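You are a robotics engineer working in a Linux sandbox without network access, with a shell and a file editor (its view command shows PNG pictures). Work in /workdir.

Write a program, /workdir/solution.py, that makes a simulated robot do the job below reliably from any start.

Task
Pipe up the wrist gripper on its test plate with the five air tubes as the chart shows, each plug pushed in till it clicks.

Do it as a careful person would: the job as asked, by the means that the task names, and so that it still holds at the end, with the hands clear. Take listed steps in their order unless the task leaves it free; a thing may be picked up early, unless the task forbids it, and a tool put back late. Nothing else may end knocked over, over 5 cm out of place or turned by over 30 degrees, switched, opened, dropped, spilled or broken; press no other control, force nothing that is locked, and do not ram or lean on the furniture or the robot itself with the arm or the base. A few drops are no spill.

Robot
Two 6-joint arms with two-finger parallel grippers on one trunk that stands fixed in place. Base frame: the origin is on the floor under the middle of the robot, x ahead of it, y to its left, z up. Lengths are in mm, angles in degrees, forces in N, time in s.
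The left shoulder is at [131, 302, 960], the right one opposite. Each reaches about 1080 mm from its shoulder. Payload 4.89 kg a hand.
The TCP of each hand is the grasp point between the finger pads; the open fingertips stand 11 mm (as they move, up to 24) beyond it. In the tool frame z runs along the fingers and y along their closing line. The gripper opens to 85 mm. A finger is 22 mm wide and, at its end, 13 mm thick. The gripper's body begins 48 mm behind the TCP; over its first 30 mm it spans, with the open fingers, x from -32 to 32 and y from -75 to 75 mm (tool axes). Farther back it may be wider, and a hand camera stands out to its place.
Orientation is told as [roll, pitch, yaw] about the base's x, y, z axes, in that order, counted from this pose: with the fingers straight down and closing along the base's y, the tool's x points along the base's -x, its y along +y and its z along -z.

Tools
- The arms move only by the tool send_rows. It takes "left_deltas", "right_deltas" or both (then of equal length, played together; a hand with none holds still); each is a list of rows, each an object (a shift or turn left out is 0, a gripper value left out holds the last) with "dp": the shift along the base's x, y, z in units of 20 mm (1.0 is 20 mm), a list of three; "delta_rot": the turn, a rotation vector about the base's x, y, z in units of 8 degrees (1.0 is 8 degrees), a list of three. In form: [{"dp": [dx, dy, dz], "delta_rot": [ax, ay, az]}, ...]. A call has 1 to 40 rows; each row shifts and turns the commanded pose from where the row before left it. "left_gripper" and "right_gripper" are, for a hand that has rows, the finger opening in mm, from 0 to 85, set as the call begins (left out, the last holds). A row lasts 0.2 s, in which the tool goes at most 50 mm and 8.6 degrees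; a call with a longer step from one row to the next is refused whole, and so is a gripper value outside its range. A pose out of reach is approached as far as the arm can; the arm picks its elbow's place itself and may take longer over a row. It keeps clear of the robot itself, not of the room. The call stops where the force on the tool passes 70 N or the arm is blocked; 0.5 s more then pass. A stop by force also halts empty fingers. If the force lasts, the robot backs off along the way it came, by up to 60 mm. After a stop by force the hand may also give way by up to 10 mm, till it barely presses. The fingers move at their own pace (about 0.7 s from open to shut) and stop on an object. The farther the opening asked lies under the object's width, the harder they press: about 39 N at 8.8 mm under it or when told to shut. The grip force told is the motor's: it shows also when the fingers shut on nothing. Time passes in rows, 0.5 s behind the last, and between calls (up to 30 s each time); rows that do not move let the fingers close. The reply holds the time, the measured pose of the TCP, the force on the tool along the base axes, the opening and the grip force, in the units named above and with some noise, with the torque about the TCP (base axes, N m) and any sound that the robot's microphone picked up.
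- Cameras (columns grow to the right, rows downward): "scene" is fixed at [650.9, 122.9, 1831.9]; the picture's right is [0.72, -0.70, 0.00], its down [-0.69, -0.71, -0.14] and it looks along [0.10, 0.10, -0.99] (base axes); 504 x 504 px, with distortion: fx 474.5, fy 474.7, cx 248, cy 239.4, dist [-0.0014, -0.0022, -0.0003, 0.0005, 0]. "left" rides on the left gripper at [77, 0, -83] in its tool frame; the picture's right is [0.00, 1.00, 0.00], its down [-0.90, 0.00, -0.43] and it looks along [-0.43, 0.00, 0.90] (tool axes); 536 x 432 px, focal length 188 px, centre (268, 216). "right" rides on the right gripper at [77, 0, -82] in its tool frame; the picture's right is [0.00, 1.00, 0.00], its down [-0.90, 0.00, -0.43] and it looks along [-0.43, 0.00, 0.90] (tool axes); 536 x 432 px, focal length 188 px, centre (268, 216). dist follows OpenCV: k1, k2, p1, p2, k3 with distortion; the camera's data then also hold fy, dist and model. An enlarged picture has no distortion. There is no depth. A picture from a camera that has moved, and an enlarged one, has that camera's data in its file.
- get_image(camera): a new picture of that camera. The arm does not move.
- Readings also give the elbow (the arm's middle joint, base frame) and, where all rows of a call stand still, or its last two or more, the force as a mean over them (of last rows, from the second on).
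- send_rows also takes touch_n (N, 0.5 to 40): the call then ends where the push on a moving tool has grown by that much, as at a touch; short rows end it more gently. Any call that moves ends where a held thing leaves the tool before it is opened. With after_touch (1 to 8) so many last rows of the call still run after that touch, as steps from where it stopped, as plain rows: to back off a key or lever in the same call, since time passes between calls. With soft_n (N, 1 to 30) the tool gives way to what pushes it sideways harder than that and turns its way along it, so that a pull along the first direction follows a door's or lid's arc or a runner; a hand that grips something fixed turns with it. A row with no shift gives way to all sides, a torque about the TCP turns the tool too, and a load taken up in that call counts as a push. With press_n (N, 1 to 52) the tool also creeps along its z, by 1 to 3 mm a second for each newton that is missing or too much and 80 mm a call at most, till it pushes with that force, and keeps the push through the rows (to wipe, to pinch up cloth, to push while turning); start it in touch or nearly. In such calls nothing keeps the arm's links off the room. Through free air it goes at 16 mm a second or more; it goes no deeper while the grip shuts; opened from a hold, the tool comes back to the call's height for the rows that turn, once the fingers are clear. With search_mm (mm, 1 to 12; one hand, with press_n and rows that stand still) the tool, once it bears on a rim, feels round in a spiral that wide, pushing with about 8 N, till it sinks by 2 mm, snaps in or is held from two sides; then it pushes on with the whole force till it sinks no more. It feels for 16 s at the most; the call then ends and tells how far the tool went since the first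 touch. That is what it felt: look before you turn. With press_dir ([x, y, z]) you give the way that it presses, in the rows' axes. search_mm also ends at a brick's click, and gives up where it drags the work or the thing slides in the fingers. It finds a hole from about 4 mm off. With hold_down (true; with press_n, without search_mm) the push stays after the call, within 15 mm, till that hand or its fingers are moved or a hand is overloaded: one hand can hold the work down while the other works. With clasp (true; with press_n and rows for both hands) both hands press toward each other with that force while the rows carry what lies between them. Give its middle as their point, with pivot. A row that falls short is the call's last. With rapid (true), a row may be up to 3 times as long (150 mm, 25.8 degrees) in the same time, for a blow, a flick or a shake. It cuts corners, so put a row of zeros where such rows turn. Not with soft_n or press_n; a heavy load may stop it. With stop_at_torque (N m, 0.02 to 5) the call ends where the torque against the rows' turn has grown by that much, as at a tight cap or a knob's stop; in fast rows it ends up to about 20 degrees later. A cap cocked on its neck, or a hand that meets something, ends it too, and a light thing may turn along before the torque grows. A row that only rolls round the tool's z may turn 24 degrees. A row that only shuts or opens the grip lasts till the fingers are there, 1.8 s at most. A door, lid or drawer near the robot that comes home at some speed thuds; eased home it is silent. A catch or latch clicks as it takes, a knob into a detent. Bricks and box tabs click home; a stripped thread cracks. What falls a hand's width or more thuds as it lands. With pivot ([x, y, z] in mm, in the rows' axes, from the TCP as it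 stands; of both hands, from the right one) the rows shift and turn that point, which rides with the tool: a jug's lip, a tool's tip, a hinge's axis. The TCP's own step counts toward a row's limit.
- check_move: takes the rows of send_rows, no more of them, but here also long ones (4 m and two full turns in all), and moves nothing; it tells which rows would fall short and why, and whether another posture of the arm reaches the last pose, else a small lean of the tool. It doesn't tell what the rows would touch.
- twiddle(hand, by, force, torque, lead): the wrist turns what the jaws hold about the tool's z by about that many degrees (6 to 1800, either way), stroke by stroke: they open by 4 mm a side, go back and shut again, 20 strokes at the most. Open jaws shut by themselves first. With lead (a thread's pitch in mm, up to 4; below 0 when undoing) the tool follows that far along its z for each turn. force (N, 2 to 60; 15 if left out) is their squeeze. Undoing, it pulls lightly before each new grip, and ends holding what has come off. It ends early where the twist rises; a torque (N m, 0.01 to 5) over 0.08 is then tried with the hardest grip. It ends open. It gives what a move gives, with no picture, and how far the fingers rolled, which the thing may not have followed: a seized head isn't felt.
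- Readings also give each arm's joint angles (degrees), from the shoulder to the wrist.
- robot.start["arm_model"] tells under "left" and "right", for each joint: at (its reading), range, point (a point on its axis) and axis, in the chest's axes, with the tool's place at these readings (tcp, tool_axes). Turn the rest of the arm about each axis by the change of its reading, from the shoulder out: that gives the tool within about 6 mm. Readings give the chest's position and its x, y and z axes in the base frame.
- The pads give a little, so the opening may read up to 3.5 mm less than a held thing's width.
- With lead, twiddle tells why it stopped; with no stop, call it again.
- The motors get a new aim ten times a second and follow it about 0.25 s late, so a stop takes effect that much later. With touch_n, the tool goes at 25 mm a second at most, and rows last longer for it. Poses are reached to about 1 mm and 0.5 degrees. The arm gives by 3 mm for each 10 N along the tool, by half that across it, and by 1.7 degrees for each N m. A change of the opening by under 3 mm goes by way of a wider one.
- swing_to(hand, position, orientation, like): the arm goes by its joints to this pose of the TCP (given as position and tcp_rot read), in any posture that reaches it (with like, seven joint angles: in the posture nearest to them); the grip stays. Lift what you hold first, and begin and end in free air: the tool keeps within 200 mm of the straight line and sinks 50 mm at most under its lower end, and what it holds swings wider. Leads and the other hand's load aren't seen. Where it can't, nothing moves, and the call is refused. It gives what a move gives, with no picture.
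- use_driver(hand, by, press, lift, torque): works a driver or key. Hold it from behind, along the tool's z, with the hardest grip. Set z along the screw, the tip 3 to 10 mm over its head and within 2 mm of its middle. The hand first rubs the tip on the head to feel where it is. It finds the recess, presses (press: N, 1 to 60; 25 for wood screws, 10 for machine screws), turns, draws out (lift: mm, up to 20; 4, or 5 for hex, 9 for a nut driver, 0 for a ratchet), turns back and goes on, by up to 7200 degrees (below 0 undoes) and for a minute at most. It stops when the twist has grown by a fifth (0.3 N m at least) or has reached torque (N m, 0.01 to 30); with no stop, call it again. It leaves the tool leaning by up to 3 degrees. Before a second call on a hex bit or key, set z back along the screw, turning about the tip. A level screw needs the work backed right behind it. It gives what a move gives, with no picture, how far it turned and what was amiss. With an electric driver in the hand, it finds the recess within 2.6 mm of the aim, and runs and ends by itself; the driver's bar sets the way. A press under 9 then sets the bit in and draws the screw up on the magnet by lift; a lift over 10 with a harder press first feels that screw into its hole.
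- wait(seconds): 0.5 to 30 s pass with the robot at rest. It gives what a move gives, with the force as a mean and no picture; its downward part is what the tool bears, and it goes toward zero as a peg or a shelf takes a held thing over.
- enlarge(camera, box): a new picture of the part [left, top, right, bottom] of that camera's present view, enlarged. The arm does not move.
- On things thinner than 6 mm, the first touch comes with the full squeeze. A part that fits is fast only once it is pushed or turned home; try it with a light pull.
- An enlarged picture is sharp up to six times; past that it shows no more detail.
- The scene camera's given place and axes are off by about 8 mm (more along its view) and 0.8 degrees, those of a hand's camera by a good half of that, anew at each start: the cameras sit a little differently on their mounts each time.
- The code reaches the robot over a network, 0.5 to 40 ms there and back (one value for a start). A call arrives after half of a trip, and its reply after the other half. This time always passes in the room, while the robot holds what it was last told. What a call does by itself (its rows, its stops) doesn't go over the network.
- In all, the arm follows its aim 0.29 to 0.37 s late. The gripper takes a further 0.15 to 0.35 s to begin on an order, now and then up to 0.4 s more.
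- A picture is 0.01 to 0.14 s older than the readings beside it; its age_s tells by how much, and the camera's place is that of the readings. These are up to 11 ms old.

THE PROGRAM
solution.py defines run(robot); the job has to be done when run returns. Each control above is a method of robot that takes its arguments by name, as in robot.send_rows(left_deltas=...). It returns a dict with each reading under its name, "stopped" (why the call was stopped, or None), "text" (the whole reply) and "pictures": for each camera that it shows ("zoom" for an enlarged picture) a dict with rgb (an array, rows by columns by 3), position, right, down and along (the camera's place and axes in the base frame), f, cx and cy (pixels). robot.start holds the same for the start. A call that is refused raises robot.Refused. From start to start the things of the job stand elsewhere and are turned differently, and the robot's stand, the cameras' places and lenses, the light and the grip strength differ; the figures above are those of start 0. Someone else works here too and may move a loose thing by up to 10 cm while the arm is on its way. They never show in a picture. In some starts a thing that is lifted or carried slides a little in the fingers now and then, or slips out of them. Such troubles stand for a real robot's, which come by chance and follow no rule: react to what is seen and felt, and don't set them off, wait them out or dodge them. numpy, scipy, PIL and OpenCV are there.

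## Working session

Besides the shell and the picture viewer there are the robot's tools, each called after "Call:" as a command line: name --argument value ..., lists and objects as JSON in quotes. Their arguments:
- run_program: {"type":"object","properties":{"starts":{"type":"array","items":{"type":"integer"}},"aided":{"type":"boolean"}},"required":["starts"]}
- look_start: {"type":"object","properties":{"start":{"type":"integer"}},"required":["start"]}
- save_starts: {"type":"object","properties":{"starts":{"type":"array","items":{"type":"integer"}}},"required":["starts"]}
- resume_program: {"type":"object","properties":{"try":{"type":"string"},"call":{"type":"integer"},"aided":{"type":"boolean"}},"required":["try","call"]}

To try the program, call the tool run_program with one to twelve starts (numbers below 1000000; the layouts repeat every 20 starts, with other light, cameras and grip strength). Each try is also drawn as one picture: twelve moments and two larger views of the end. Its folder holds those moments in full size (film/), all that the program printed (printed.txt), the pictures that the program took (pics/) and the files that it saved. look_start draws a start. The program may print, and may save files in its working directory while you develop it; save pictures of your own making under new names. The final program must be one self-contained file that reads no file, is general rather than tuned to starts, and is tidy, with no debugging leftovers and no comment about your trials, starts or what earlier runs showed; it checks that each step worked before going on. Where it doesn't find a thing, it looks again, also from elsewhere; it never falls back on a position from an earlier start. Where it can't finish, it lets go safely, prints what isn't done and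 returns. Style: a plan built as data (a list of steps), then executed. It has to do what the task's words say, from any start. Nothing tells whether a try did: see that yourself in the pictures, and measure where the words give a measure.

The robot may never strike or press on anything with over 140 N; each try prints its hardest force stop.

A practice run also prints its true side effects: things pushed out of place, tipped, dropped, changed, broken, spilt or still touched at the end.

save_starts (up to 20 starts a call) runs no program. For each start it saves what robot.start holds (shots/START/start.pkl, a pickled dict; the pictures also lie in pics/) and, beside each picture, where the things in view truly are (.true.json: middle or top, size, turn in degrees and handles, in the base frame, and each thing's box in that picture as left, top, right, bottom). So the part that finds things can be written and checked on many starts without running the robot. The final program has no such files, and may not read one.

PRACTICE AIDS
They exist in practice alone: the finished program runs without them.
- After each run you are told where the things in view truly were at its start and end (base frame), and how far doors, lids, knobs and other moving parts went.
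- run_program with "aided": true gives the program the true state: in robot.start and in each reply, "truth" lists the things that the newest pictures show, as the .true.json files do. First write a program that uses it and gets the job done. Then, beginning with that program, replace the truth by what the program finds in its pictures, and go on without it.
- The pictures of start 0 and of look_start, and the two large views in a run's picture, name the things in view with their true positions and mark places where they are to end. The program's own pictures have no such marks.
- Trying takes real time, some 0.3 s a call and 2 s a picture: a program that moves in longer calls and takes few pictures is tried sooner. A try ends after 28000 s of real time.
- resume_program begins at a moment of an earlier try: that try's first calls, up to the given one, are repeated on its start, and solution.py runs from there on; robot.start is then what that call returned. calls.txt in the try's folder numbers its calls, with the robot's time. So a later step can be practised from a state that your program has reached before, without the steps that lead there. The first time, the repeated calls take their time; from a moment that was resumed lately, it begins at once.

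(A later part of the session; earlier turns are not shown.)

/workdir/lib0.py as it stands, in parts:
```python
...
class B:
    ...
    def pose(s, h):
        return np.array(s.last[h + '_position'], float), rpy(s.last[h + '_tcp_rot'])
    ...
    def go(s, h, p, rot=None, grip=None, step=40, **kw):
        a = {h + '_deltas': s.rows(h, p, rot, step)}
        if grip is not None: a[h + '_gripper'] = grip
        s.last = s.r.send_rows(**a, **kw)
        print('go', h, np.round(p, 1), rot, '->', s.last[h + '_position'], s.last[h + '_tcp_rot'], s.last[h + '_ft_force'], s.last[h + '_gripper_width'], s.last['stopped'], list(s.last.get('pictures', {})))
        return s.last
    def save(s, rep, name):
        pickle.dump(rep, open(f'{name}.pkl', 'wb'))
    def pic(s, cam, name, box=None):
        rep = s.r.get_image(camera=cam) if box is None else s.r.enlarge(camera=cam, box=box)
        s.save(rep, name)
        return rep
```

```bash
cd /workdir; ls -R runs/002_start0 | head -80; cat runs/002_start0/calls.txt | cut -c1-200 | head -30; cat runs/002_start0/pics/*true.json | head -c 300
```

```text
runs/002_start0:
calls.txt
film
film.png
pics
printed.txt
sc_zoom.pkl
solution.py
v0.pkl
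v1.pkl
v2.pkl
v3.pkl
v4.pkl
v5.pkl
v6.pkl
z0.pkl
z1.pkl
z2.pkl
z3.pkl
z4.pkl
z5.pkl
z6.pkl

runs/002_start0/film:
00_0s.png
01_0s.png
02_6s.png
03_6s.png
04_6s.png
05_12s.png
06_12s.png
07_17s.png
08_17s.png
09_17s.png
10_17s.png
11_17s.png

runs/002_start0/pics:
000_left.json
000_left.png
000_right.json
000_right.png
000_scene.json
000_scene.png
001_zoom.json
001_zoom.png
004_left.json
004_left.png
005_zoom.json
005_zoom.png
008_left.json
008_left.png
009_zoom.json
009_zoom.png
011_left.json
011_left.png
012_zoom.json
012_zoom.png
014_left.json
014_left.png
015_zoom.json
015_zoom.png
018_left.json
018_left.png
019_zoom.json
019_zoom.png
021_left.json
021_left.png
022_zoom.json
022_zoom.png
025_left.json
025_left.png
026_zoom.json
026_zoom.png
1 0.1 s enlarge
2 3.4 s send_rows
3 4.9 s send_rows
4 4.9 s get_image
5 4.9 s enlarge
6 6.1 s send_rows
7 6.1 s get_image
8 6.1 s enlarge
9 8.5 s send_rows
10 8.5 s get_image
11 8.5 s enlarge
12 9.8 s send_rows
13 9.8 s get_image
14 9.8 s enlarge
15 12.3 s send_rows
16 12.3 s get_image
17 12.3 s enlarge
18 14.5 s send_rows
19 14.5 s get_image
20 14.5 s enlarge
21 17.4 s send_rows
22 17.4 s get_image
23 17.4 s enlargecat: 'runs/002_start0/pics/*true.json': No such file or directory
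```

```bash
cd /workdir; cat > mont.py <<'EOF'
import sys,pickle
from PIL import Image, ImageDraw
def load(f):
    if f.endswith('.pkl'):
        d=pickle.load(open(f,'rb'))
        d=d['pictures'] if 'pictures' in d else {'a':d}
        k=list(d)[0]
        return Image.fromarray(d[k]['rgb'])
    return Image.open(f).convert('RGB')
def mont(fs,out,cols=2,sc=1.0,rot=True):
    ims=[]
    for f in fs:
        im=load(f) if isinstance(f,str) else Image.fromarray(f)
        if rot and im.size==(536,432): im=im.rotate(180)
        im=im.resize((int(im.size[0]*sc),int(im.size[1]*sc)),Image.LANCZOS)
        if isinstance(f,str): ImageDraw.Draw(im).text((3,3),f.split('/')[-1],fill=(255,0,255))
        ims.append(im)
    w=max(i.size[0] for i in ims);h=max(i.size[1] for i in ims)
    W=Image.new('RGB',(w*cols,h*((len(ims)+cols-1)//cols)))
    for i,im in enumerate(ims): W.paste(im,((i%cols)*w,(i//cols)*h))
    W.save(out)
if __name__=='__main__':
    mont(sys.argv[4:],sys.argv[1],int(sys.argv[2]),float(sys.argv[3]))
EOF
R=runs/002_start0; python3 mont.py v/a.png 3 1 $R/sc_zoom.pkl $R/v0.pkl $R/v1.pkl $R/v2.pkl $R/v3.pkl $R/v4.pkl $R/v5.pkl $R/v6.pkl;  python3 mont.py v/b.png 2 1.3 $R/z0.pkl $R/z1.pkl $R/z2.pkl $R/z3.pkl $R/z5.pkl $R/z6.pkl
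```

```text
(no output)
```

View /workdir/v/a.png

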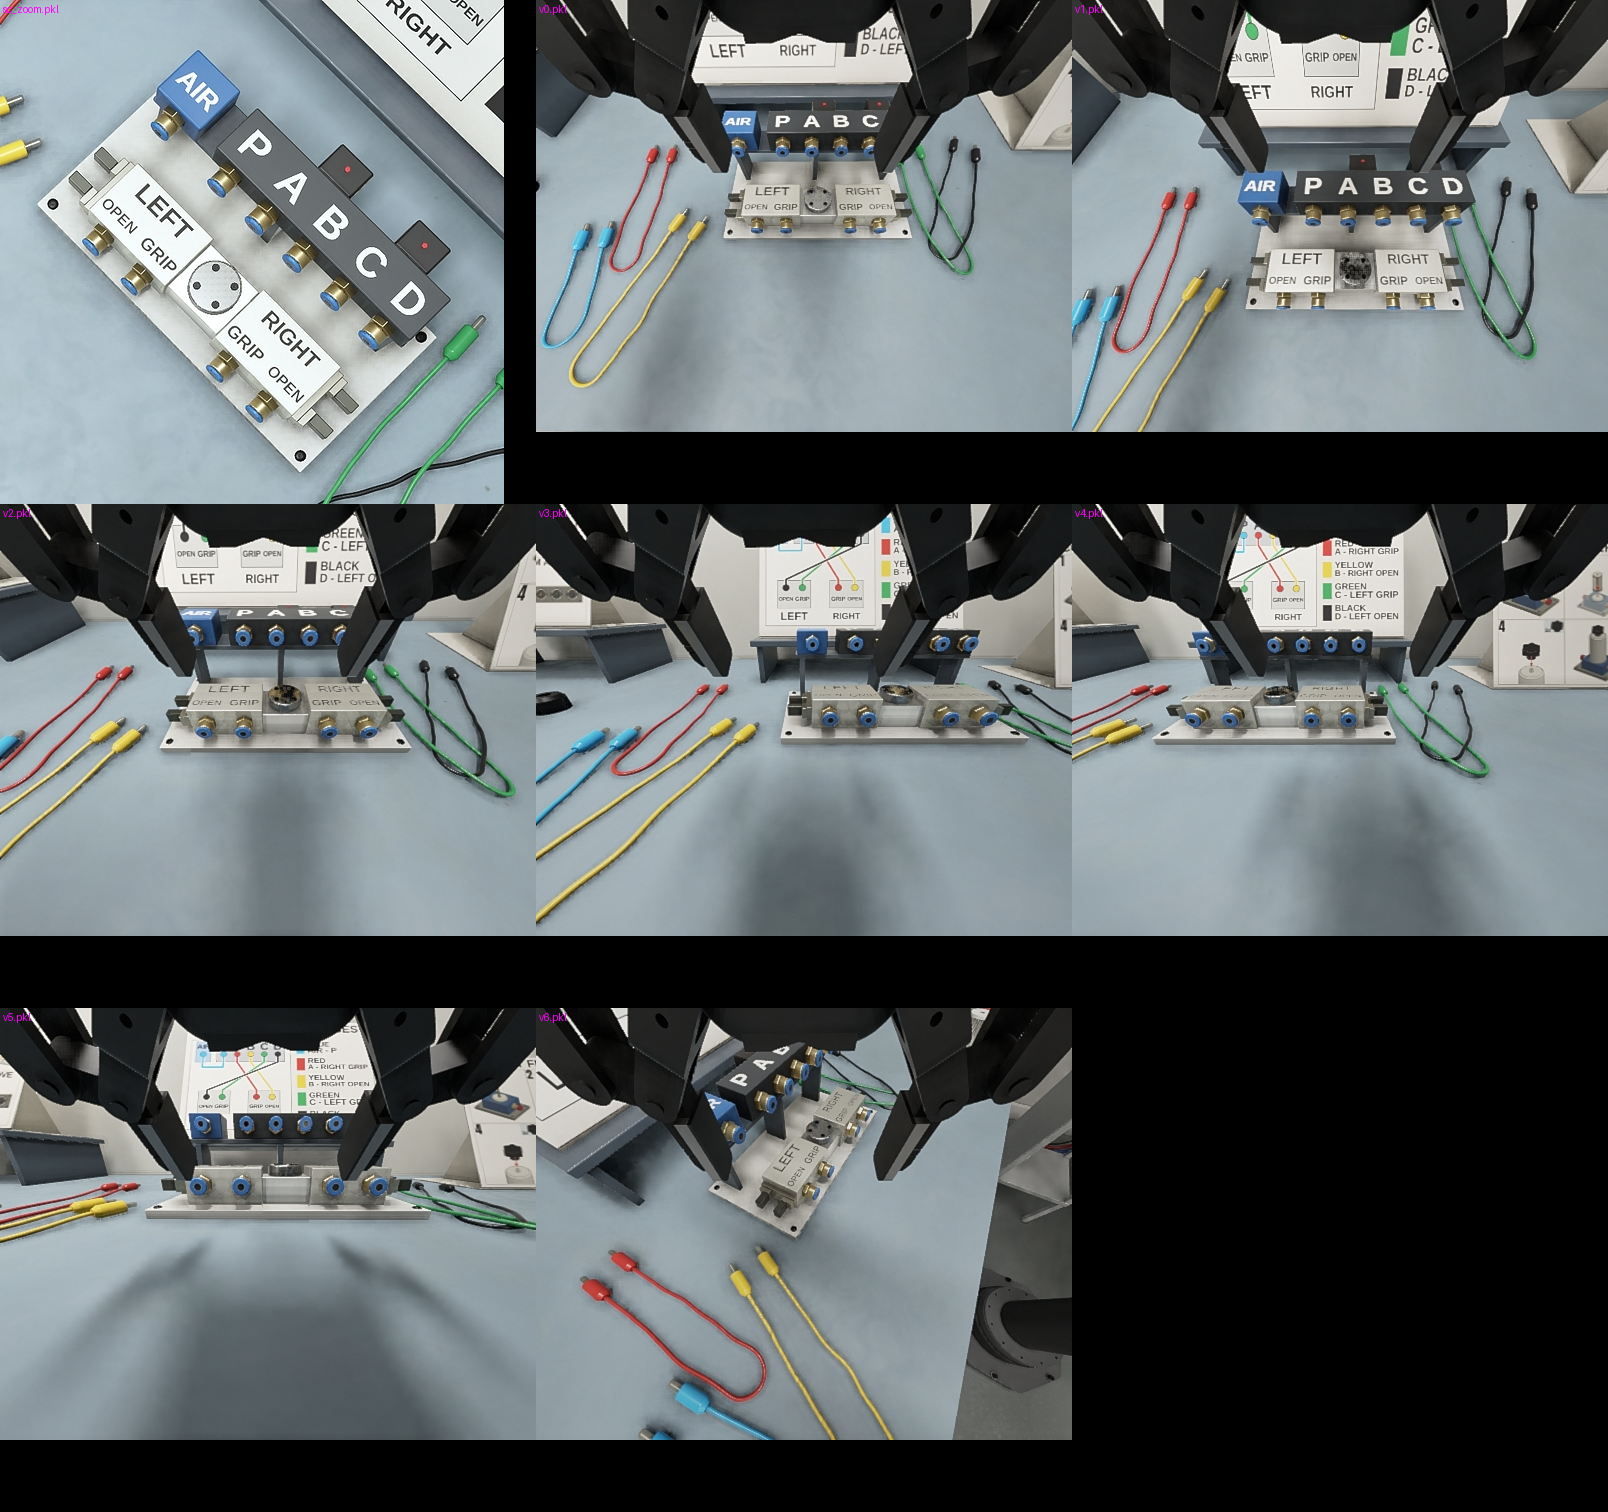

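View /workdir/v/b.png

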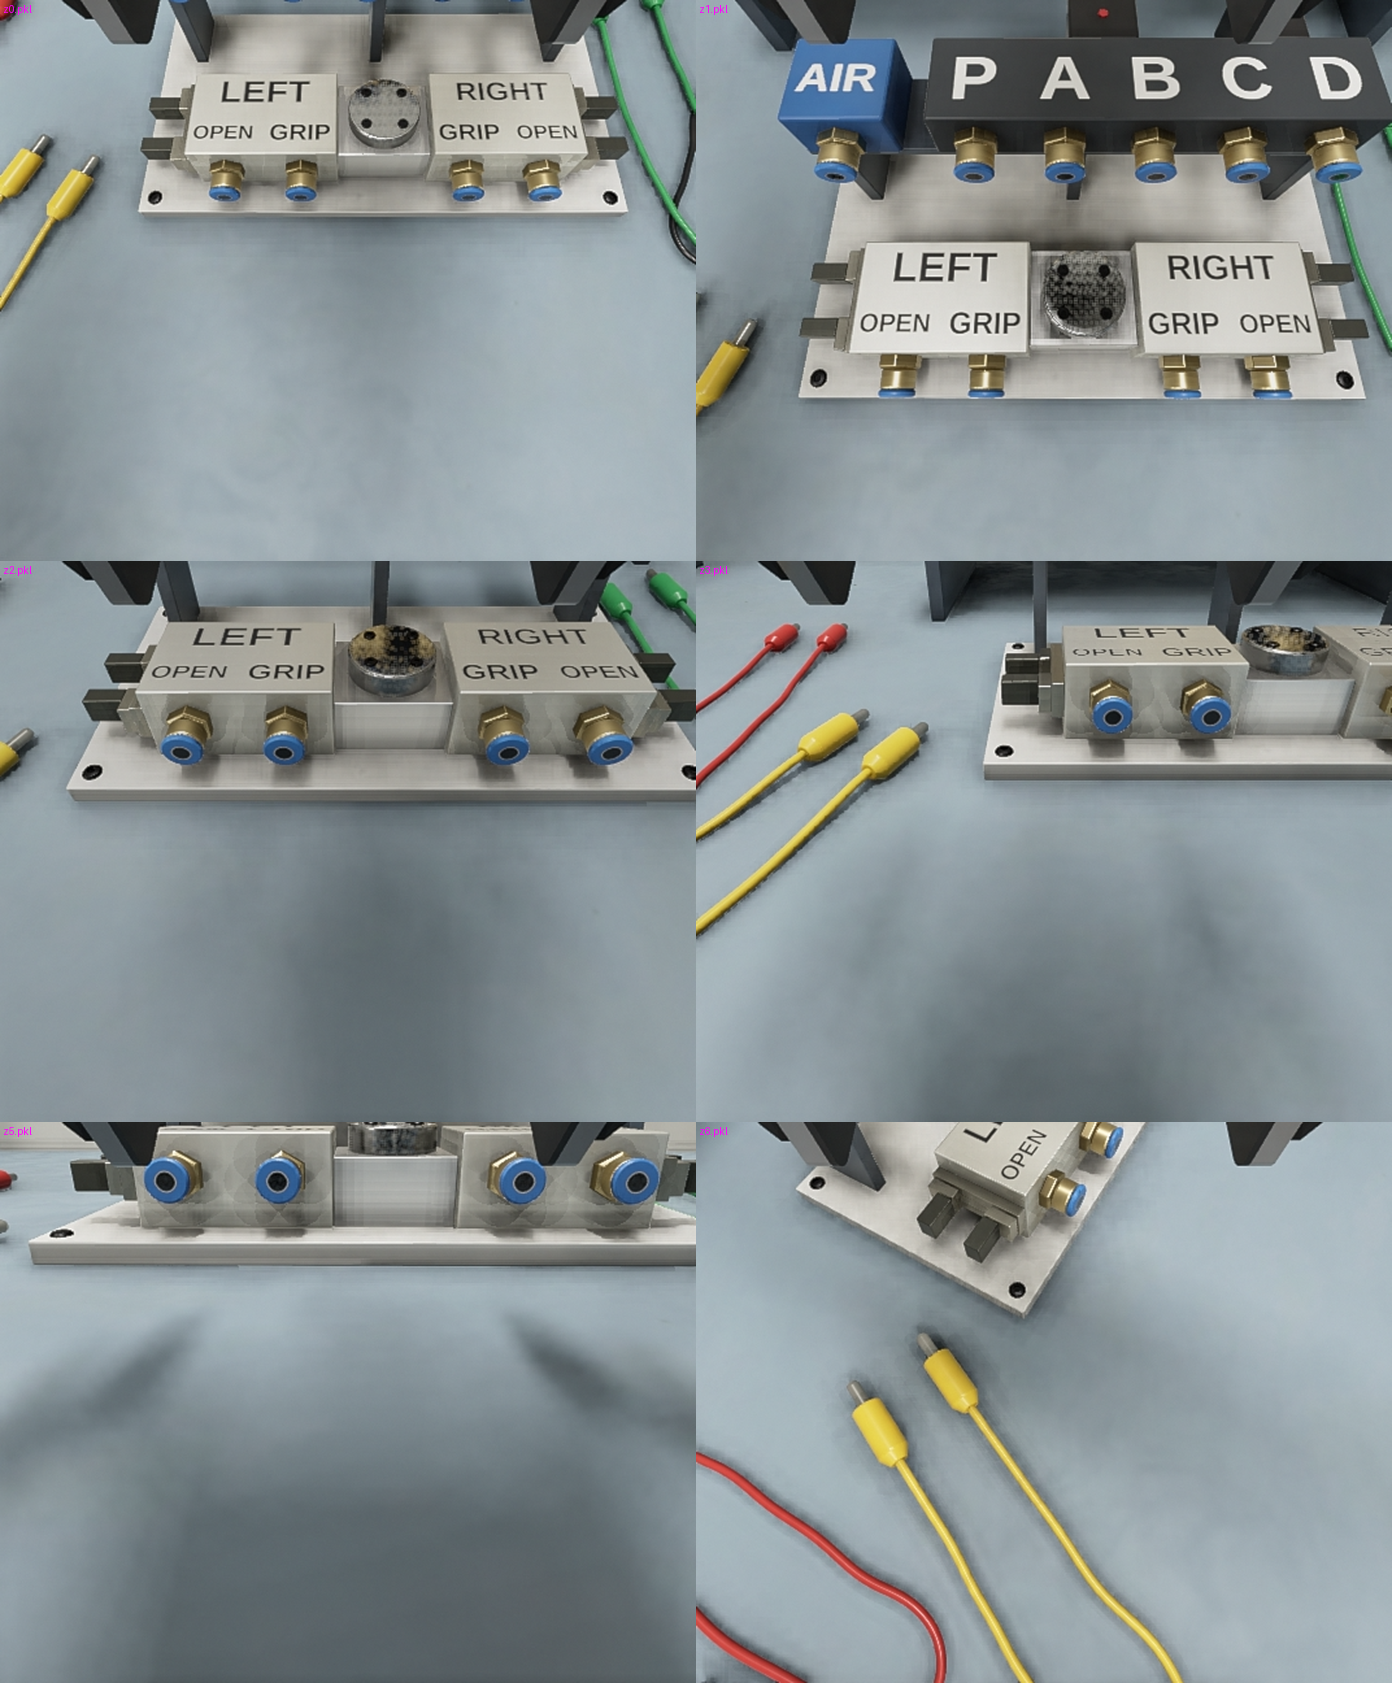

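```bash
cd /workdir; cat > t1.py <<'EOF'
import pickle,numpy as np,cv2
from scipy.optimize import least_squares
R='runs/002_start0/'
def L(n):
    d=pickle.load(open(R+n+'.pkl','rb'))['pictures']; return list(d.values())[0]
def proj(c,P):
    q=np.asarray(P,float)-c['position']; z=q@c['along']
    return np.stack([c['cx']+c['f']*(q@c['right'])/z,c['cy']+c['f']*(q@c['down'])/z],-1)
def ray(c,u,v):
    r=c['along']+c['right']*(u-c['cx'])/c['f']+c['down']*(v-c['cy'])/c['f']; return r/np.linalg.norm(r)
def tri(obs):
    A=np.zeros((3,3));b=np.zeros(3)
    for c,u,v in obs:
        r=ray(c,u,v);M=np.eye(3)-np.outer(r,r);A+=M;b+=M@c['position']
    P=np.linalg.solve(A,b)
    return P,[np.round(proj(c,P)-[u,v],1).tolist() for c,u,v in obs]
if __name__=='__main__':
  for n in ['v0','v2','v3','v4','v5','z0','z1','z2','z3','z4','z5']:
    c=L(n);im=c['rgb'].astype(int)
    blue=((im[...,2]-im[...,0])>55).astype(np.uint8)
    cs,h=cv2.findContours(blue,cv2.RETR_CCOMP,cv2.CHAIN_APPROX_NONE)
    out=[]
    for k,hh in zip(cs,h[0]):
        if hh[3]>=0 and cv2.contourArea(k)>5:
            m=cv2.moments(k);out.append((round(m['m10']/m['m00'],1),round(m['m01']/m['m00'],1),int(m['m00'])))
    print(n,sorted(out))
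EOF
python3 t1.py
```

```text
v0 [(259.5, 278.5, 27), (289.1, 278.5, 29), (332.7, 309.9, 177), (333.7, 278.4, 24)]
v2 [(225.1, 296.9, 48), (258.9, 296.7, 53), (292.3, 296.6, 52)]
v3 [(128.3, 290.8, 40), (203.0, 215.0, 51), (214.6, 290.8, 40), (240.9, 215.0, 51), (258.6, 290.6, 38), (260.6, 298.2, 68)]
v4 [(248.3, 289.6, 37), (259.0, 214.5, 48), (276.7, 289.6, 37), (296.2, 214.4, 46), (305.3, 289.6, 37), (333.6, 289.4, 38), (378.1, 214.4, 43), (405.4, 289.3, 36)]
v5 [(156.0, 252.0, 75), (199.4, 315.8, 45), (199.6, 252.3, 70), (229.3, 315.8, 47), (259.4, 315.8, 44), (289.4, 315.8, 44), (294.7, 252.4, 71), (334.7, 315.8, 45), (337.8, 252.5, 71)]
z0 []
z1 [(409.7, 372.5, 482), (427.1, 371.6, 181), (445.2, 370.6, 364)]
z2 [(64.4, 283.0, 175), (143.6, 283.3, 183), (317.0, 283.3, 170), (395.9, 283.3, 167)]
z3 [(138.3, 310.7, 192), (214.3, 310.6, 196)]
z4 [(250.5, 309.6, 194), (325.3, 309.6, 189), (488.7, 309.3, 183)]
z5 [(44.5, 384.7, 280), (131.6, 385.1, 272), (321.7, 385.3, 272), (408.2, 385.5, 272)]
```

```bash
cd /workdir; cat > t2.py <<'EOF'
from t1 import *
O={
'LO':[('v3',240.9,215.0),('v4',378.1,214.4) if 0 else None,('v5',337.8,252.5),('z2',395.9,283.3),('z3',214.3,310.6),('z5',408.2,385.5)],
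'LG':[('v3',203.0,215.0),('v4',378.1,214.4),('v5',294.7,252.4),('z2',317.0,283.3),('z3',138.3,310.7),('z4',488.7,309.3),('z5',321.7,385.3)],
'RG':[('v4',296.2,214.4),('v5',199.6,252.3),('z2',143.6,283.3),('z4',325.3,309.6),('z5',131.6,385.1)],
'RO':[('v4',259.0,214.5),('v5',156.0,252.0),('z2',64.4,283.0),('z4',250.5,309.6),('z5',44.5,384.7)],
'AIR':[('v3',258.6,290.6),('v5',334.7,315.8)],
'P':[('v3',214.6,290.8),('v5',289.4,315.8),('v2',292.3,296.6),('v0',289.1,278.5)],
'A':[('v4',333.6,289.4),('v5',259.4,315.8),('v2',258.9,296.7),('v0',259.5,278.5)],
'B':[('v4',305.3,289.6),('v5',229.3,315.8),('v2',225.1,296.9)],
'C':[('v4',276.7,289.6),('v5',199.4,315.8),('v3',128.3,290.8)],
}
for k,o in O.items():
    P,e=tri([(L(x[0]),x[1],x[2]) for x in o if x]);print(k,np.round(P,1),e)
EOF
python3 t2.py
```

```text
LO [813.3 267.3 777.4] [[0.8, 0.3], [-0.6, 0.5], [-0.1, -2.5], [1.0, 0.1], [-1.8, 0.5]]
LG [812.7 224.9 777.7] [[0.8, 0.3], [-0.2, 0.2], [-0.3, 0.7], [-0.2, -2.9], [1.2, -0.0], [-0.8, -0.2], [-0.9, 0.8]]
RG [813.1 132.2 777.6] [[-0.3, 0.4], [0.8, 0.4], [0.1, -2.4], [-1.6, 0.1], [1.1, 0.3]]
RO [812.6  89.8 777.7] [[-0.5, 0.3], [1.1, 0.6], [-0.1, -2.6], [-1.6, -0.1], [1.7, 0.5]]
AIR [895.7 284.3 845.1] [[0.2, -0.3], [-0.2, 0.3]]
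P [899.3 226.  845.7] [[1.0, 0.3], [-0.7, 0.1], [-0.5, -0.1], [0.1, -0.5]]
A [899.5 188.2 845.6] [[-0.7, 0.6], [0.2, -0.1], [-0.1, -0.2], [0.7, -0.4]]
B [897.9 149.9 845.8] [[-0.5, 0.4], [0.5, 0.2], [0.1, -0.8]]
C [894.6 111.7 845.6] [[-0.1, -0.1], [-0.0, 0.4], [0.2, -0.3]]
```

```bash
cd /workdir; cat lib0.py > solution.py; cat >> solution.py <<'EOF'
def show(b, h='left'):
    l = b.last
    print('   t', l['t'], l[h + '_position'], l[h + '_tcp_rot'], 'F', l[h + '_ft_force'], 'T', l[h+'_wrist_torque'], 'w', l[h + '_gripper_width'], l[h + '_finger_force'], l['stopped'],
          [x for x in l['text'].split('\n') if not x.startswith(('left', 'right', 'chest', 't:'))])
def truth(rep, word):
    for t in rep.get('truth', []):
        if word in t['name']: print('      ', {k: v for k, v in t.items() if k != 'box'})
def run(robot):
    b = B(robot)
    def wait(s=0.5):
        b.last = robot.wait(seconds=s); show(b)
    b.go('left', [833, 368, 860], [0, 0, -22], grip=30)
    wait(); wait()
    b.go('left', [833, 368, 860], [0, 0, -22]); wait()
    b.pic('left', 'a0')
    ax = np.array([np.cos(np.radians(-22)), np.sin(np.radians(-22)), 0])
    g = np.array([833, 368, 0]) - 7 * ax
    b.go('left', g + [0, 0, 775], [0, 0, -22]); wait()
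    b.pic('left', 'a1', [201, 230, 335, 338])
    b.go('left', g + [0, 0, 755], [0, 0, -22], step=2, touch_n=4); show(b); wait()
    p, _ = b.pose('left')
    b.go('left', p + [0, 0, 3], None); wait()
    b.last = robot.send_rows(left_deltas=[{}] * 5, left_gripper=0); show(b)
    b.pic('left', 'a2', [201, 230, 335, 338])
    b.go('left', g + [0, 0, 830], [0, 0, -22], step=20); wait()
    truth(b.pic('scene', 's1'), 'yellow')
    b.pic('left', 'a3', [201, 230, 335, 338])
    b.go('left', [740, 330, 830], [0, 0, 0], step=20)
    b.go('left', [750, 90, 830], [0, 0, 0], step=20)
    b.go('left', [765, 90, 797], [0, 0, 0], step=20); wait()
    b.go('left', [765, 90, 797], [0, 0, 0], step=20); wait()
    b.pic('left', 'a4', [201, 230, 335, 338])
    b.pic('left', 'a5')
    truth(b.pic('scene', 's2'), 'yellow')
    b.go('right', [700, -200, 1000], [0, 0, 45])
    b.go('right', [780, -120, 850], [0, -30, 90])
    wait()
    b.pic('right', 'b0')
    b.pic('right', 'b1', [201, 180, 335, 288])
EOF
```

```text
(no output)
```

Call:
run_program --starts '[0]' --aided true

```text
start 0: the program ran to its end; ended at 33 s after 33 calls; force stops 0; side effects: yellow tube b is still touched; picture: runs/003_start0/film.png
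truly, at the start (base frame, mm): blue air tube middle [731.0, 520.0, 743.0]; blue tube plug middle [818.0, 548.0, 747.0], turned -84.0 degrees; blue tube plug middle [822.0, 510.0, 747.0], turned -84.0 degrees; red air tube middle [863.0, 475.0, 743.0]; red tube plug middle [988.0, 495.0, 747.0], turned -90.0 degrees; red tube plug middle [988.0, 457.0, 747.0], turned -90.0 degrees; yellow air tube middle [725.0, 432.0, 743.0]; yellow tube plug middle [847.0, 403.0, 747.0], turned -112.0 degrees; yellow tube plug middle [833.0, 368.0, 747.0], turned -112.0 degrees; green air tube middle [860.0, -14.0, 745.0]; green tube plug middle [981.0, 20.0, 747.0], turned -87.0 degrees; green tube plug middle [995.0, -23.0, 747.0], turned -87.0 degrees; black air tube middle [878.0, -55.0, 744.0]; black tube plug middle [1011.0, -96.0, 747.0], turned -114.0 degrees; black tube plug middle [986.0, -129.0, 747.0], turned -109.0 degrees; knurled collet nut middle [680.0, 704.0, 753.0], turned 180.0 degrees
truly, at the end (base frame, mm): blue air tube middle [731.0, 520.0, 743.0]; blue tube plug middle [818.0, 548.0, 747.0], turned -84.0 degrees; blue tube plug middle [822.0, 510.0, 747.0], turned -84.0 degrees; red air tube middle [863.0, 475.0, 743.0]; red tube plug middle [988.0, 495.0, 747.0], turned -90.0 degrees; red tube plug middle [988.0, 457.0, 747.0], turned -90.0 degrees; yellow air tube middle [664.0, 188.0, 750.0]; yellow tube plug middle [764.0, 326.0, 747.0], turned -45.0 degrees; yellow tube plug middle [773.0, 90.0, 778.0], turned -90.0 degrees; green air tube middle [860.0, -14.0, 745.0]; green tube plug middle [981.0, 20.0, 747.0], turned -87.0 degrees; green tube plug middle [995.0, -23.0, 747.0], turned -87.0 degrees; black air tube middle [878.0, -55.0,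 744.0]; black tube plug middle [1011.0, -96.0, 747.0], turned -114.0 degrees; black tube plug middle [986.0, -129.0, 747.0], turned -109.0 degrees; white element middle [725.0, -265.0, 776.0], turned -90.0 degrees
 766.7] None -> [826.3, 370.6, 765.5] [-0.1, 0.3, -22.0] [0.3, 0.4, 0.3] 29.8 None []
   t 14.2 [826.3, 370.6, 765.5] [-0.1, 0.3, -22.0] F [0.3, -1.0, 0.3] T [0.03, 0.01, -0.01] w 29.8 0.0 None []
   t 16.4 [826.3, 370.7, 765.5] [-0.2, -0.2, -22.0] F [-0.2, 0.4, 0.3] T [-0.01, -0.03, 0.01] w 13.8 38.9 None []
go left [826.5 370.6 830. ] [0, 0, -22] -> [827.7, 372.1, 831.4] [-0.1, 0.2, -22.0] [-0.2, 0.9, 0.8] 13.8 None []
   t 18.9 [827.7, 371.9, 831.4] [-0.1, 0.2, -22.0] F [0.2, -0.1, -0.3] T [0.01, 0.02, -0.02] w 13.8 38.8 None []
       {'name': 'yellow air tube', 'centre': [726.0, 426.0, 762.0], 'corners': [[815.0, 377.0, 813.0], [828.0, 413.0, 747.0], [646.0, 462.0, 742.0], [640.0, 432.0, 749.0]], 'top_z': 813.0}
       {'name': 'yellow tube plug', 'centre': [848.0, 405.0, 747.0], 'size': [14.0, 14.0, 44.0], 'yaw': -112.0, 'tilt': 90, 'foot_top_z': [738.0, 755.0]}
       {'name': 'yellow tube plug', 'centre': [834.0, 369.0, 813.0], 'size': [14.0, 14.0, 44.0], 'yaw': -112.0, 'tilt': 90, 'foot_top_z': [806.0, 820.0]}
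go left [740 330 830] [0, 0, 0] -> [740.1, 329.5, 830.3] [0.3, 0.3, 0.1] [-0.1, -0.1, 0.1] 13.8 None []
go left [750  90 830] [0, 0, 0] -> [749.2, 88.7, 829.1] [-0.2, -0.4, 0.0] [-0.3, -0.3, 0.2] 13.8 None []
go left [765  90 797] [0, 0, 0] -> [764.3, 91.5, 796.4] [0.1, -0.1, 0.0] [0.5, -0.9, -0.9] 13.8 None []
   t 25.6 [764.3, 91.4, 796.8] [0.1, -0.1, 0.0] F [-0.1, -0.1, -0.2] T [0.01, 0.01, -0.02] w 13.8 38.9 None []
go left [765  90 797] [0, 0, 0] -> [765.7, 89.9, 796.6] [0.1, 0.0, 0.0] [-0.4, 0.2, 0.0] 13.8 None []
   t 27.5 [765.7, 89.9, 796.8] [0.1, -0.1, 0.0] F [0.2, -0.2, -1.8] T [-0.01, 0.02, 0.0] w 13.8 38.3 None []
       {'name': 'yellow air tube', 'centre': [664.0, 189.0, 750.0], 'corners': [[588.0, 172.0, 741.0], [752.0, 90.0, 778.0], [749.0, 311.0, 747.0], [591.0, 208.0, 742.0]], 'top_z': 778.0}
       {'name': 'yellow tube plug', 'centre': [764.0, 326.0, 747.0], 'size': [14.0, 14.0, 44.0], 'yaw': -45.0, 'tilt': 90, 'foot_top_z': [740.0, 754.0]}
       {'name': 'yellow tube plug', 'centre': [773.0, 90.0, 778.0], 'size': [14.0, 14.0, 44.0], 'yaw': -90.0, 'tilt': 90, 'foot_top_z': [771.0, 786.0]}
go right [ 700 -200 1000] [0, 0, 45] -> [700.0, -198.9, 1000.0] [0.0, -0.1, 45.1] [0.8, -0.6, 0.4] 85.2 None []
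go right [ 780 -120  850] [0, -30, 90] -> [780.3, -119.6, 848.4] [-0.1, -30.0, 90.2] [-0.1, 1.0, -0.1] 85.2 None []
   t 33.0 [765.8, 90.1, 796.7] [0.1, -0.1, 0.0] F [0.0, -0.1, -0.3] T [0.01, 0.0, -0.02] w 13.8 39.4 None []
```

```bash
cd /workdir; R=runs/003_start0; head -14 $R/printed.txt | cut -c1-260; python3 mont.py v/a.png 3 1 $R/a0.pkl $R/a1.pkl $R/a2.pkl $R/a3.pkl $R/a4.pkl $R/a5.pkl $R/s2.pkl $R/b0.pkl $R/b1.pkl
```

```text
go left [833 368 860] [0, 0, -22] -> [834.1, 367.4, 860.8] [0.0, 0.4, -22.0] [-0.5, -0.4, -0.5] 29.8 None []
   t 3.9 [833.8, 367.9, 860.6] [0.0, 0.2, -22.0] F [0.1, 0.8, -0.4] T [0.03, 0.0, 0.03] w 29.8 0.1 None []
   t 4.9 [833.8, 367.9, 860.6] [0.0, 0.2, -22.0] F [-0.3, 0.4, 0.5] T [-0.03, 0.0, -0.01] w 29.8 0.0 None []
go left [833 368 860] [0, 0, -22] -> [832.2, 367.9, 859.5] [-0.2, -0.2, -22.0] [-0.5, 0.9, -0.5] 29.8 None []
   t 6.7 [832.4, 367.9, 859.7] [-0.2, -0.2, -22.0] F [-0.6, -0.6, 0.7] T [-0.03, 0.0, 0.0] w 29.8 0.1 None []
go left [826.5 370.6 775. ] [0, 0, -22] -> [824.5, 370.9, 776.1] [0.4, 0.1, -22.0] [0.4, -1.1, 0.3] 29.8 None []
   t 9.0 [824.5, 371.0, 776.3] [0.4, 0.1, -22.0] F [0.2, -0.4, 0.5] T [0.01, 0.0, 0.01] w 29.8 0.2 None []
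go left [826.5 370.6 755. ] [0, 0, -22] -> [827.1, 371.7, 763.6] [0.0, 0.2, -22.0] [-0.4, -1.1, 1.0] 29.8 stopped in row 9 (left hand): the force on the tool changed by as much as was asked; the commanded pose now lies on the row's line, as far along as the to
   t 11.3 [827.1, 371.7, 763.6] [0.0, 0.2, -22.0] F [-0.4, -1.1, 1.0] T [0.01, -0.02, 0.01] w 29.8 0.1 stopped in row 9 (left hand): the force on the tool changed by as much as was asked; the commanded pose now lies on the row's line, as far along as the tool 
   t 12.3 [827.1, 371.7, 763.7] [-0.1, 0.3, -22.0] F [-0.3, -0.2, 0.3] T [0.0, 0.0, 0.03] w 29.8 0.0 None []
go left [827.1 371.7 766.7] None -> [826.3, 370.6, 765.5] [-0.1, 0.3, -22.0] [0.3, 0.4, 0.3] 29.8 None []
   t 14.2 [826.3, 370.6, 765.5] [-0.1, 0.3, -22.0] F [0.3, -1.0, 0.3] T [0.03, 0.01, -0.01] w 29.8 0.0 None []
   t 16.4 [826.3, 370.7, 765.5] [-0.2, -0.2, -22.0] F [-0.2, 0.4, 0.3] T [-0.01, -0.03, 0.01] w 13.8 38.9 None []
go left [826.5 370.6 830. ] [0, 0, -22] -> [827.7, 372.1, 831.4] [-0.1, 0.2, -22.0] [-0.2, 0.9, 0.8] 13.8 None []
```

View /workdir/v/a.png

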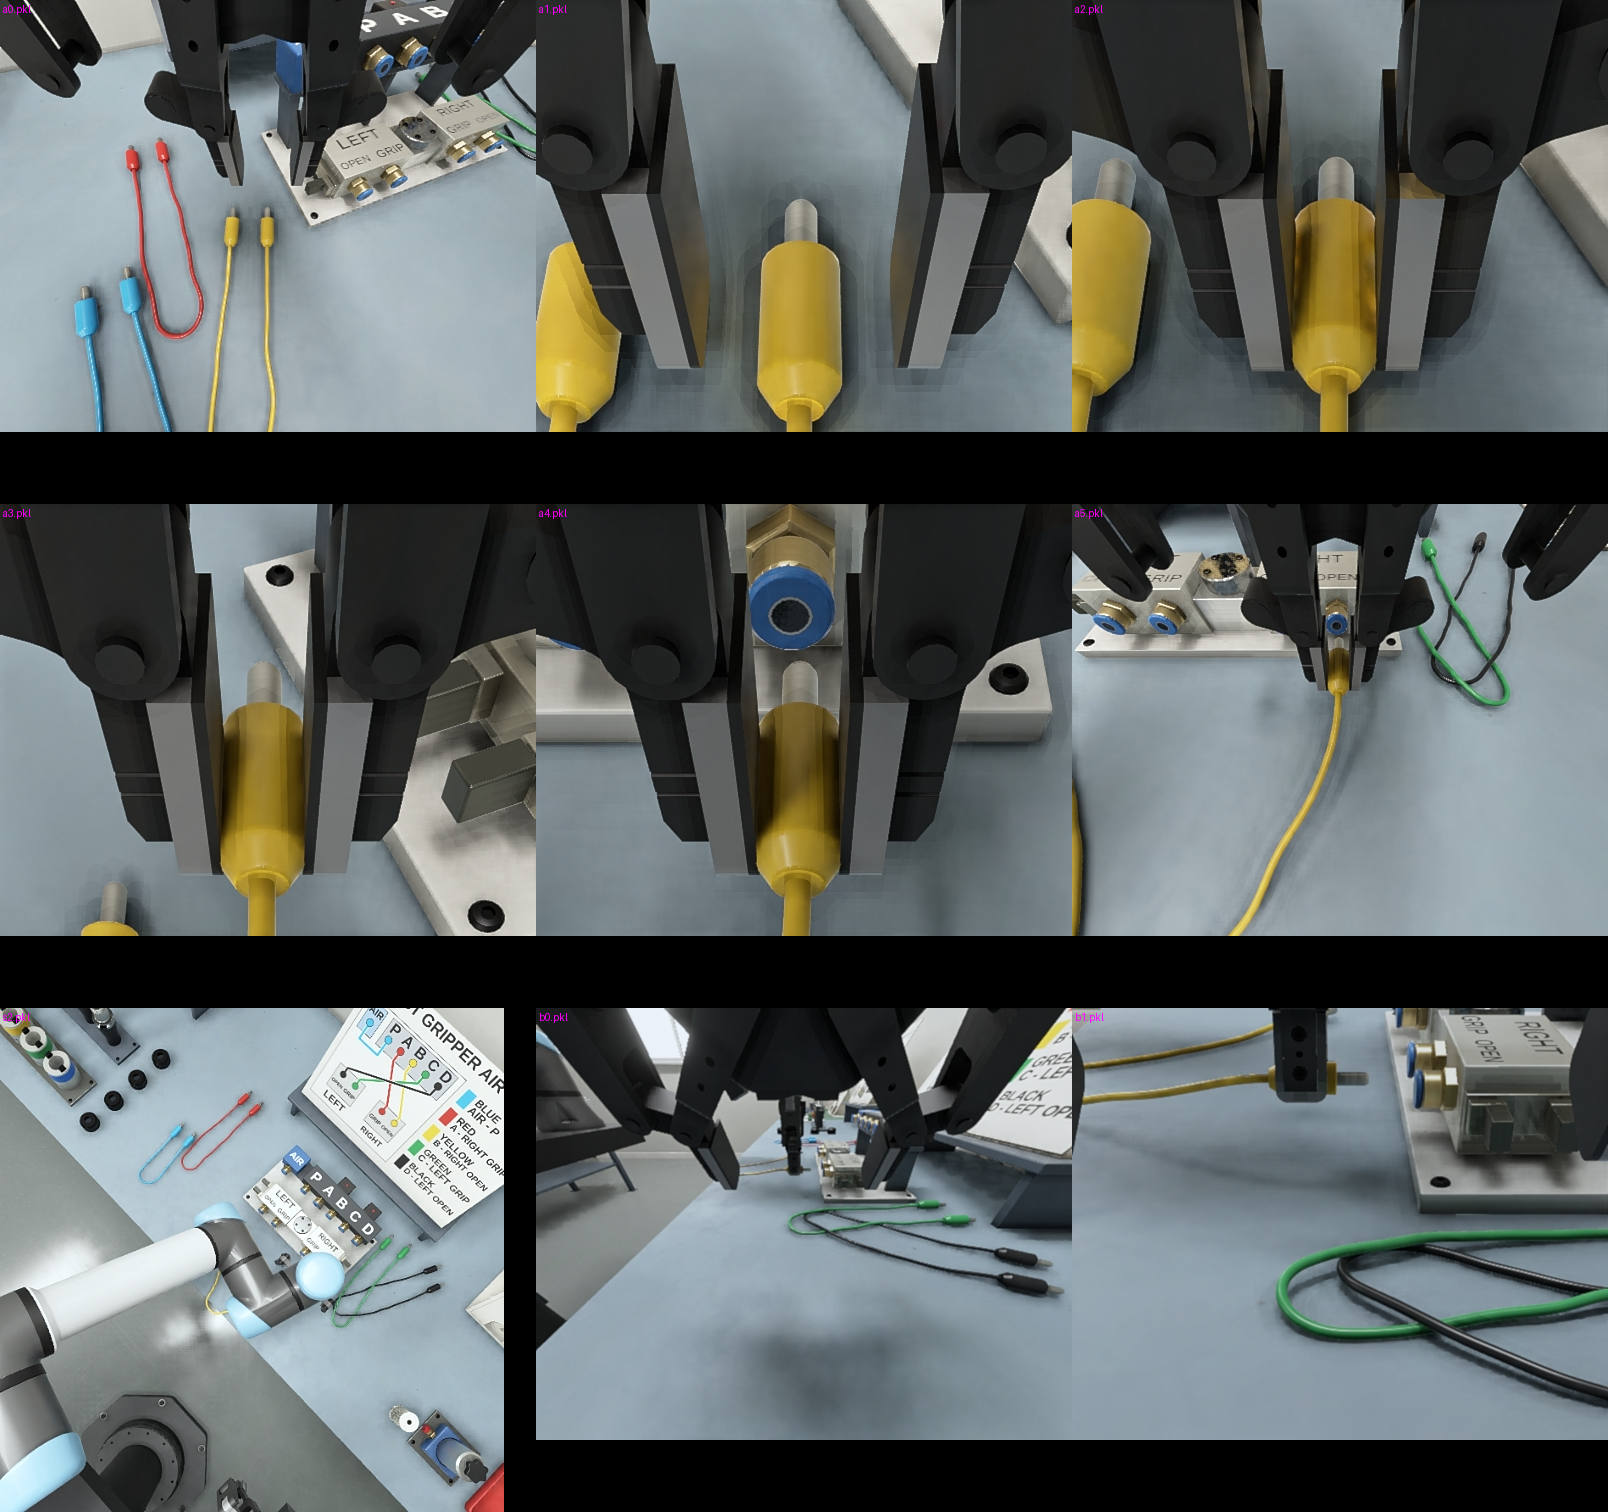

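```bash
cd /workdir; cat lib0.py > solution.py; cat >> solution.py <<'EOF'
def show(b, h='left'):
    l = b.last
    print('  t', l['t'], l[h + '_position'], l[h + '_tcp_rot'], 'F', l[h + '_ft_force'], 'T', l[h+'_wrist_torque'], 'w', l[h + '_gripper_width'], l[h + '_finger_force'], (l['stopped'] or '')[:60],
          [x for x in l['text'].split('\n') if not x.startswith(('left', 'right', 'chest', 't:', 'stopped'))])
def truth(rep, word):
    for t in rep.get('truth', []):
        if word in t['name']: print('      ', {k: v for k, v in t.items() if k not in ('box','size','name')})
def run(robot):
    b = B(robot)
    def wait(s=0.5):
        b.last = robot.wait(seconds=s); show(b)
    def d(v, n=1, **kw):
        b.last = robot.send_rows(left_deltas=[{'dp': [x / 20 / n for x in v]}] * n, **kw); show(b)
    d([14, 0, 0], 4)
    for k in range(13):
        d([2, 0, 0], 2)
        if k in (1, 4, 8, 12):
            b.pic('right', f'b{k}', [223, 230, 313, 302])
            truth(b.pic('left', f'a{k}', [201, 230, 335, 338]), 'yellow tube plug')
        if abs(b.last['left_ft_force'][0]) > 45: break
    print(b.last['text'])
    d([-3, 0, 0], 3)
    d([-3, 0, 0], 3)
    d([-2, 0, 0], 3)
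    d([0, 0, 0], 4, left_gripper=26)
    b.pic('right', f'c0', [223, 230, 313, 302])
    d([0, 0, 60], 4)
    b.pic('right', f'c1', [223, 230, 313, 302])
    truth(b.pic('left', 'c2'), 'yellow')
EOF
```

```text
(no output)
```

Call:
resume_program --try "runs/003_start0" --call 31 --aided true

```text
start 0: the program ran to its end; ended at 55 s after 30 calls; force stops 0; side effects: none; picture: runs/004_start0/film.png
truly, at the start (base frame, mm): blue air tube middle [731.0, 520.0, 743.0]; blue tube plug middle [818.0, 548.0, 747.0], turned -84.0 degrees; blue tube plug middle [822.0, 510.0, 747.0], turned -84.0 degrees; red air tube middle [863.0, 475.0, 743.0]; red tube plug middle [988.0, 495.0, 747.0], turned -90.0 degrees; red tube plug middle [988.0, 457.0, 747.0], turned -90.0 degrees; yellow air tube middle [725.0, 432.0, 743.0]; yellow tube plug middle [847.0, 403.0, 747.0], turned -112.0 degrees; yellow tube plug middle [833.0, 368.0, 747.0], turned -112.0 degrees; green air tube middle [860.0, -14.0, 745.0]; green tube plug middle [981.0, 20.0, 747.0], turned -87.0 degrees; green tube plug middle [995.0, -23.0, 747.0], turned -87.0 degrees; black air tube middle [878.0, -55.0, 744.0]; black tube plug middle [1011.0, -96.0, 747.0], turned -114.0 degrees; black tube plug middle [986.0, -129.0, 747.0], turned -109.0 degrees; knurled collet nut middle [680.0, 704.0, 753.0], turned 180.0 degrees
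truly, at the end (base frame, mm): blue air tube middle [731.0, 520.0, 743.0]; blue tube plug middle [818.0, 548.0, 747.0], turned -84.0 degrees; blue tube plug middle [822.0, 510.0, 747.0], turned -84.0 degrees; red air tube middle [863.0, 475.0, 743.0]; red tube plug middle [988.0, 495.0, 747.0], turned -90.0 degrees; red tube plug middle [988.0, 457.0, 747.0], turned -90.0 degrees; yellow air tube middle [675.0, 187.0, 743.0]; yellow tube plug middle [763.0, 326.0, 747.0], turned -44.0 degrees; yellow tube plug middle [797.0, 89.0, 751.0], turned -109.0 degrees; green air tube middle [860.0, -14.0, 745.0]; green tube plug middle [981.0, 20.0, 747.0], turned -87.0 degrees; green tube plug middle [995.0, -23.0, 747.0], turned -87.0 degrees; black air tube middle [878.0, -55.0, 744.0]; black tube plug middle [1011.0, -96.0, 747.0], turned -114.0 degrees; black tube plug middle [986.0, -129.0, 747.0], turned -109.0 degrees; white element middle [725.0, -265.0, 776.0], turned -90.0 degrees
 [-30.8, 3.1, 4.0] T [0.03, 0.44, 0.02] w 13.8 38.9  []
       {'centre': [764.0, 326.0, 747.0], 'yaw': -45.0, 'tilt': 90, 'foot_top_z': [740.0, 754.0]}
       {'centre': [794.0, 88.0, 779.0], 'yaw': -90.0, 'tilt': 90, 'foot_top_z': [771.0, 786.0]}
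  t 45.0 [789.7, 87.9, 795.2] [0.3, 1.6, 0.1] F [-32.3, 3.9, 2.5] T [0.01, 0.46, 0.1] w 13.8 38.6  []
  t 46.0 [791.3, 87.7, 794.6] [0.3, 1.9, 0.0] F [-35.1, 3.6, 1.1] T [0.05, 0.55, 0.06] w 13.8 38.8  []
  t 47.1 [793.1, 87.9, 794.0] [0.3, 1.8, -0.1] F [-34.6, 1.9, -0.6] T [0.0, 0.58, 0.05] w 13.8 38.7  []
  t 48.1 [796.7, 87.7, 794.2] [0.2, 1.7, -0.1] F [-28.3, 1.0, -2.3] T [0.02, 0.54, -0.01] w 13.3 38.8  []
       {'centre': [764.0, 326.0, 747.0], 'yaw': -45.0, 'tilt': 90, 'foot_top_z': [740.0, 754.0]}
       {'centre': [794.0, 88.0, 777.0], 'yaw': -89.0, 'tilt': 94, 'foot_top_z': [767.0, 786.0]}
t: 48.1
left_position: [796.7, 87.7, 794.2]
left_tcp_rot: [0.2, 1.7, -0.1]
left_ft_force: [-28.3, 1.0, -2.3]
left_wrist_torque: [0.02, 0.54, -0.01]
left_gripper_width: 13.3
left_finger_force: 38.8
left_joint angles: [14.7, 55.1, 0.0, 59.7, 113.1, 89.8, 14.6]
left_elbow: [398.2, 324.4, 1200.6]
right_position: [779.8, -119.7, 849.0]
right_tcp_rot: [-0.2, -30.0, 90.1]
right_ft_force: [-0.9, 0.3, 0.7]
right_wrist_torque: [-0.02, -0.03, -0.05]
right_gripper_width: 85.2
right_finger_force: 0.1
right_joint angles: [3.6, 44.5, 0.0, 77.7, 124.4, 60.0, -85.9]
right_elbow: [354.7, -394.8, 1262.3]
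left joints allow a turn about the tool's z of: [190.0, -160.0]
chest position: [-0.4, 0.0, 960.0]
chest axes: [[1.0, 0.0, 0.0006], [0.0, 1.0, 0.0], [-0.0006, 0.0, 1.0]]
  t 49.4 [796.6, 87.7, 794.1] [0.2, 1.3, -0.1] F [-22.5, 1.1, -2.7] T [0.02, 0.45, -0.04] w 13.3 38.8  []
  t 50.6 [796.4, 87.9, 794.2] [0.0, 0.9, -0.3] F [-10.9, -2.8, -4.1] T [-0.04, 0.27, -0.04] w 13.3 38.8  []
  t 51.9 [796.2, 88.2, 796.0] [0.1, 0.5, -0.1] F [-4.1, 1.1, -2.1] T [0.02, 0.12, 0.0] w 13.3 39.3  []
  t 53.9 [796.2, 88.2, 796.0] [0.1, 0.5, -0.1] F [-0.7, -0.5, 1.1] T [-0.01, 0.0, 0.01] w 25.9 0.0  []
  t 55.4 [798.2, 88.9, 858.2] [0.0, 0.3, -0.2] F [0.0, -0.2, -0.5] T [-0.03, -0.04, 0.01] w 25.9 0.1  []
       {'centre': [675.0, 187.0, 743.0], 'corners': [[598.0, 162.0, 742.0], [777.0, 96.0, 748.0], [749.0, 310.0, 747.0], [597.0, 197.0, 742.0]], 'top_z': 748.0}
       {'centre': [763.0, 326.0, 747.0], 'yaw': -44.0, 'tilt': 90, 'foot_top_z': [740.0, 754.0]}
       {'centre': [797.0, 89.0, 751.0], 'yaw': -109.0, 'tilt': 97, 'foot_top_z': [741.0, 760.0]}
```

```bash
cd /workdir; R=runs/004_start0; head -18 $R/printed.txt | cut -c1-200; python3 mont.py v/a.png 4 0.75 $R/b1.pkl $R/b4.pkl $R/b8.pkl $R/b12.pkl $R/a1.pkl $R/a4.pkl $R/a8.pkl $R/a12.pkl
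```

```text
  t 34.4 [779.8, 88.9, 796.6] [0.1, 0.0, 0.0] F [-0.5, -0.6, -0.4] T [-0.03, -0.02, 0.0] w 13.8 38.8  []
  t 35.5 [782.1, 88.4, 797.7] [0.1, -0.1, 0.0] F [-0.4, -0.5, -0.3] T [0.01, -0.02, -0.02] w 13.8 38.9  []
  t 36.5 [784.8, 88.3, 797.3] [0.1, 0.0, 0.0] F [-0.5, 0.4, -0.9] T [0.01, 0.02, 0.0] w 13.8 38.4  []
       {'centre': [764.0, 326.0, 747.0], 'yaw': -45.0, 'tilt': 90, 'foot_top_z': [740.0, 754.0]}
       {'centre': [792.0, 88.0, 779.0], 'yaw': -90.0, 'tilt': 90, 'foot_top_z': [772.0, 786.0]}
  t 37.6 [786.4, 88.3, 797.5] [0.1, -0.1, 0.0] F [0.0, 0.3, -0.5] T [0.02, -0.03, -0.01] w 13.8 39.0  []
  t 38.6 [786.8, 88.5, 797.3] [0.1, 0.1, 0.0] F [-5.2, 0.9, 1.0] T [0.0, 0.06, 0.01] w 13.8 38.9  []
  t 39.7 [786.9, 88.4, 797.4] [0.1, 0.4, 0.1] F [-8.7, 0.5, 1.2] T [0.03, 0.13, -0.01] w 13.8 38.7  []
       {'centre': [764.0, 326.0, 747.0], 'yaw': -45.0, 'tilt': 90, 'foot_top_z': [740.0, 754.0]}
       {'centre': [794.0, 89.0, 779.0], 'yaw': -90.0, 'tilt': 89, 'foot_top_z': [772.0, 787.0]}
  t 40.8 [787.0, 88.2, 797.5] [0.3, 0.7, 0.2] F [-16.2, 3.1, 2.7] T [0.08, 0.21, 0.09] w 13.8 38.4  []
  t 41.8 [787.1, 88.2, 797.5] [0.2, 1.0, 0.1] F [-22.1, 2.8, 4.5] T [0.06, 0.3, 0.07] w 13.8 38.6  []
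  t 42.9 [787.3, 88.1, 797.5] [0.2, 1.3, 0.0] F [-29.1, 2.3, 4.6] T [0.07, 0.4, 0.06] w 13.8 39.1  []
  t 43.9 [788.0, 88.0, 797.0] [0.2, 1.4, 0.0] F [-30.8, 3.1, 4.0] T [0.03, 0.44, 0.02] w 13.8 38.9  []
       {'centre': [764.0, 326.0, 747.0], 'yaw': -45.0, 'tilt': 90, 'foot_top_z': [740.0, 754.0]}
       {'centre': [794.0, 88.0, 779.0], 'yaw': -90.0, 'tilt': 90, 'foot_top_z': [771.0, 786.0]}
  t 45.0 [789.7, 87.9, 795.2] [0.3, 1.6, 0.1] F [-32.3, 3.9, 2.5] T [0.01, 0.46, 0.1] w 13.8 38.6  []
  t 46.0 [791.3, 87.7, 794.6] [0.3, 1.9, 0.0] F [-35.1, 3.6, 1.1] T [0.05, 0.55, 0.06] w 13.8 38.8  []
```

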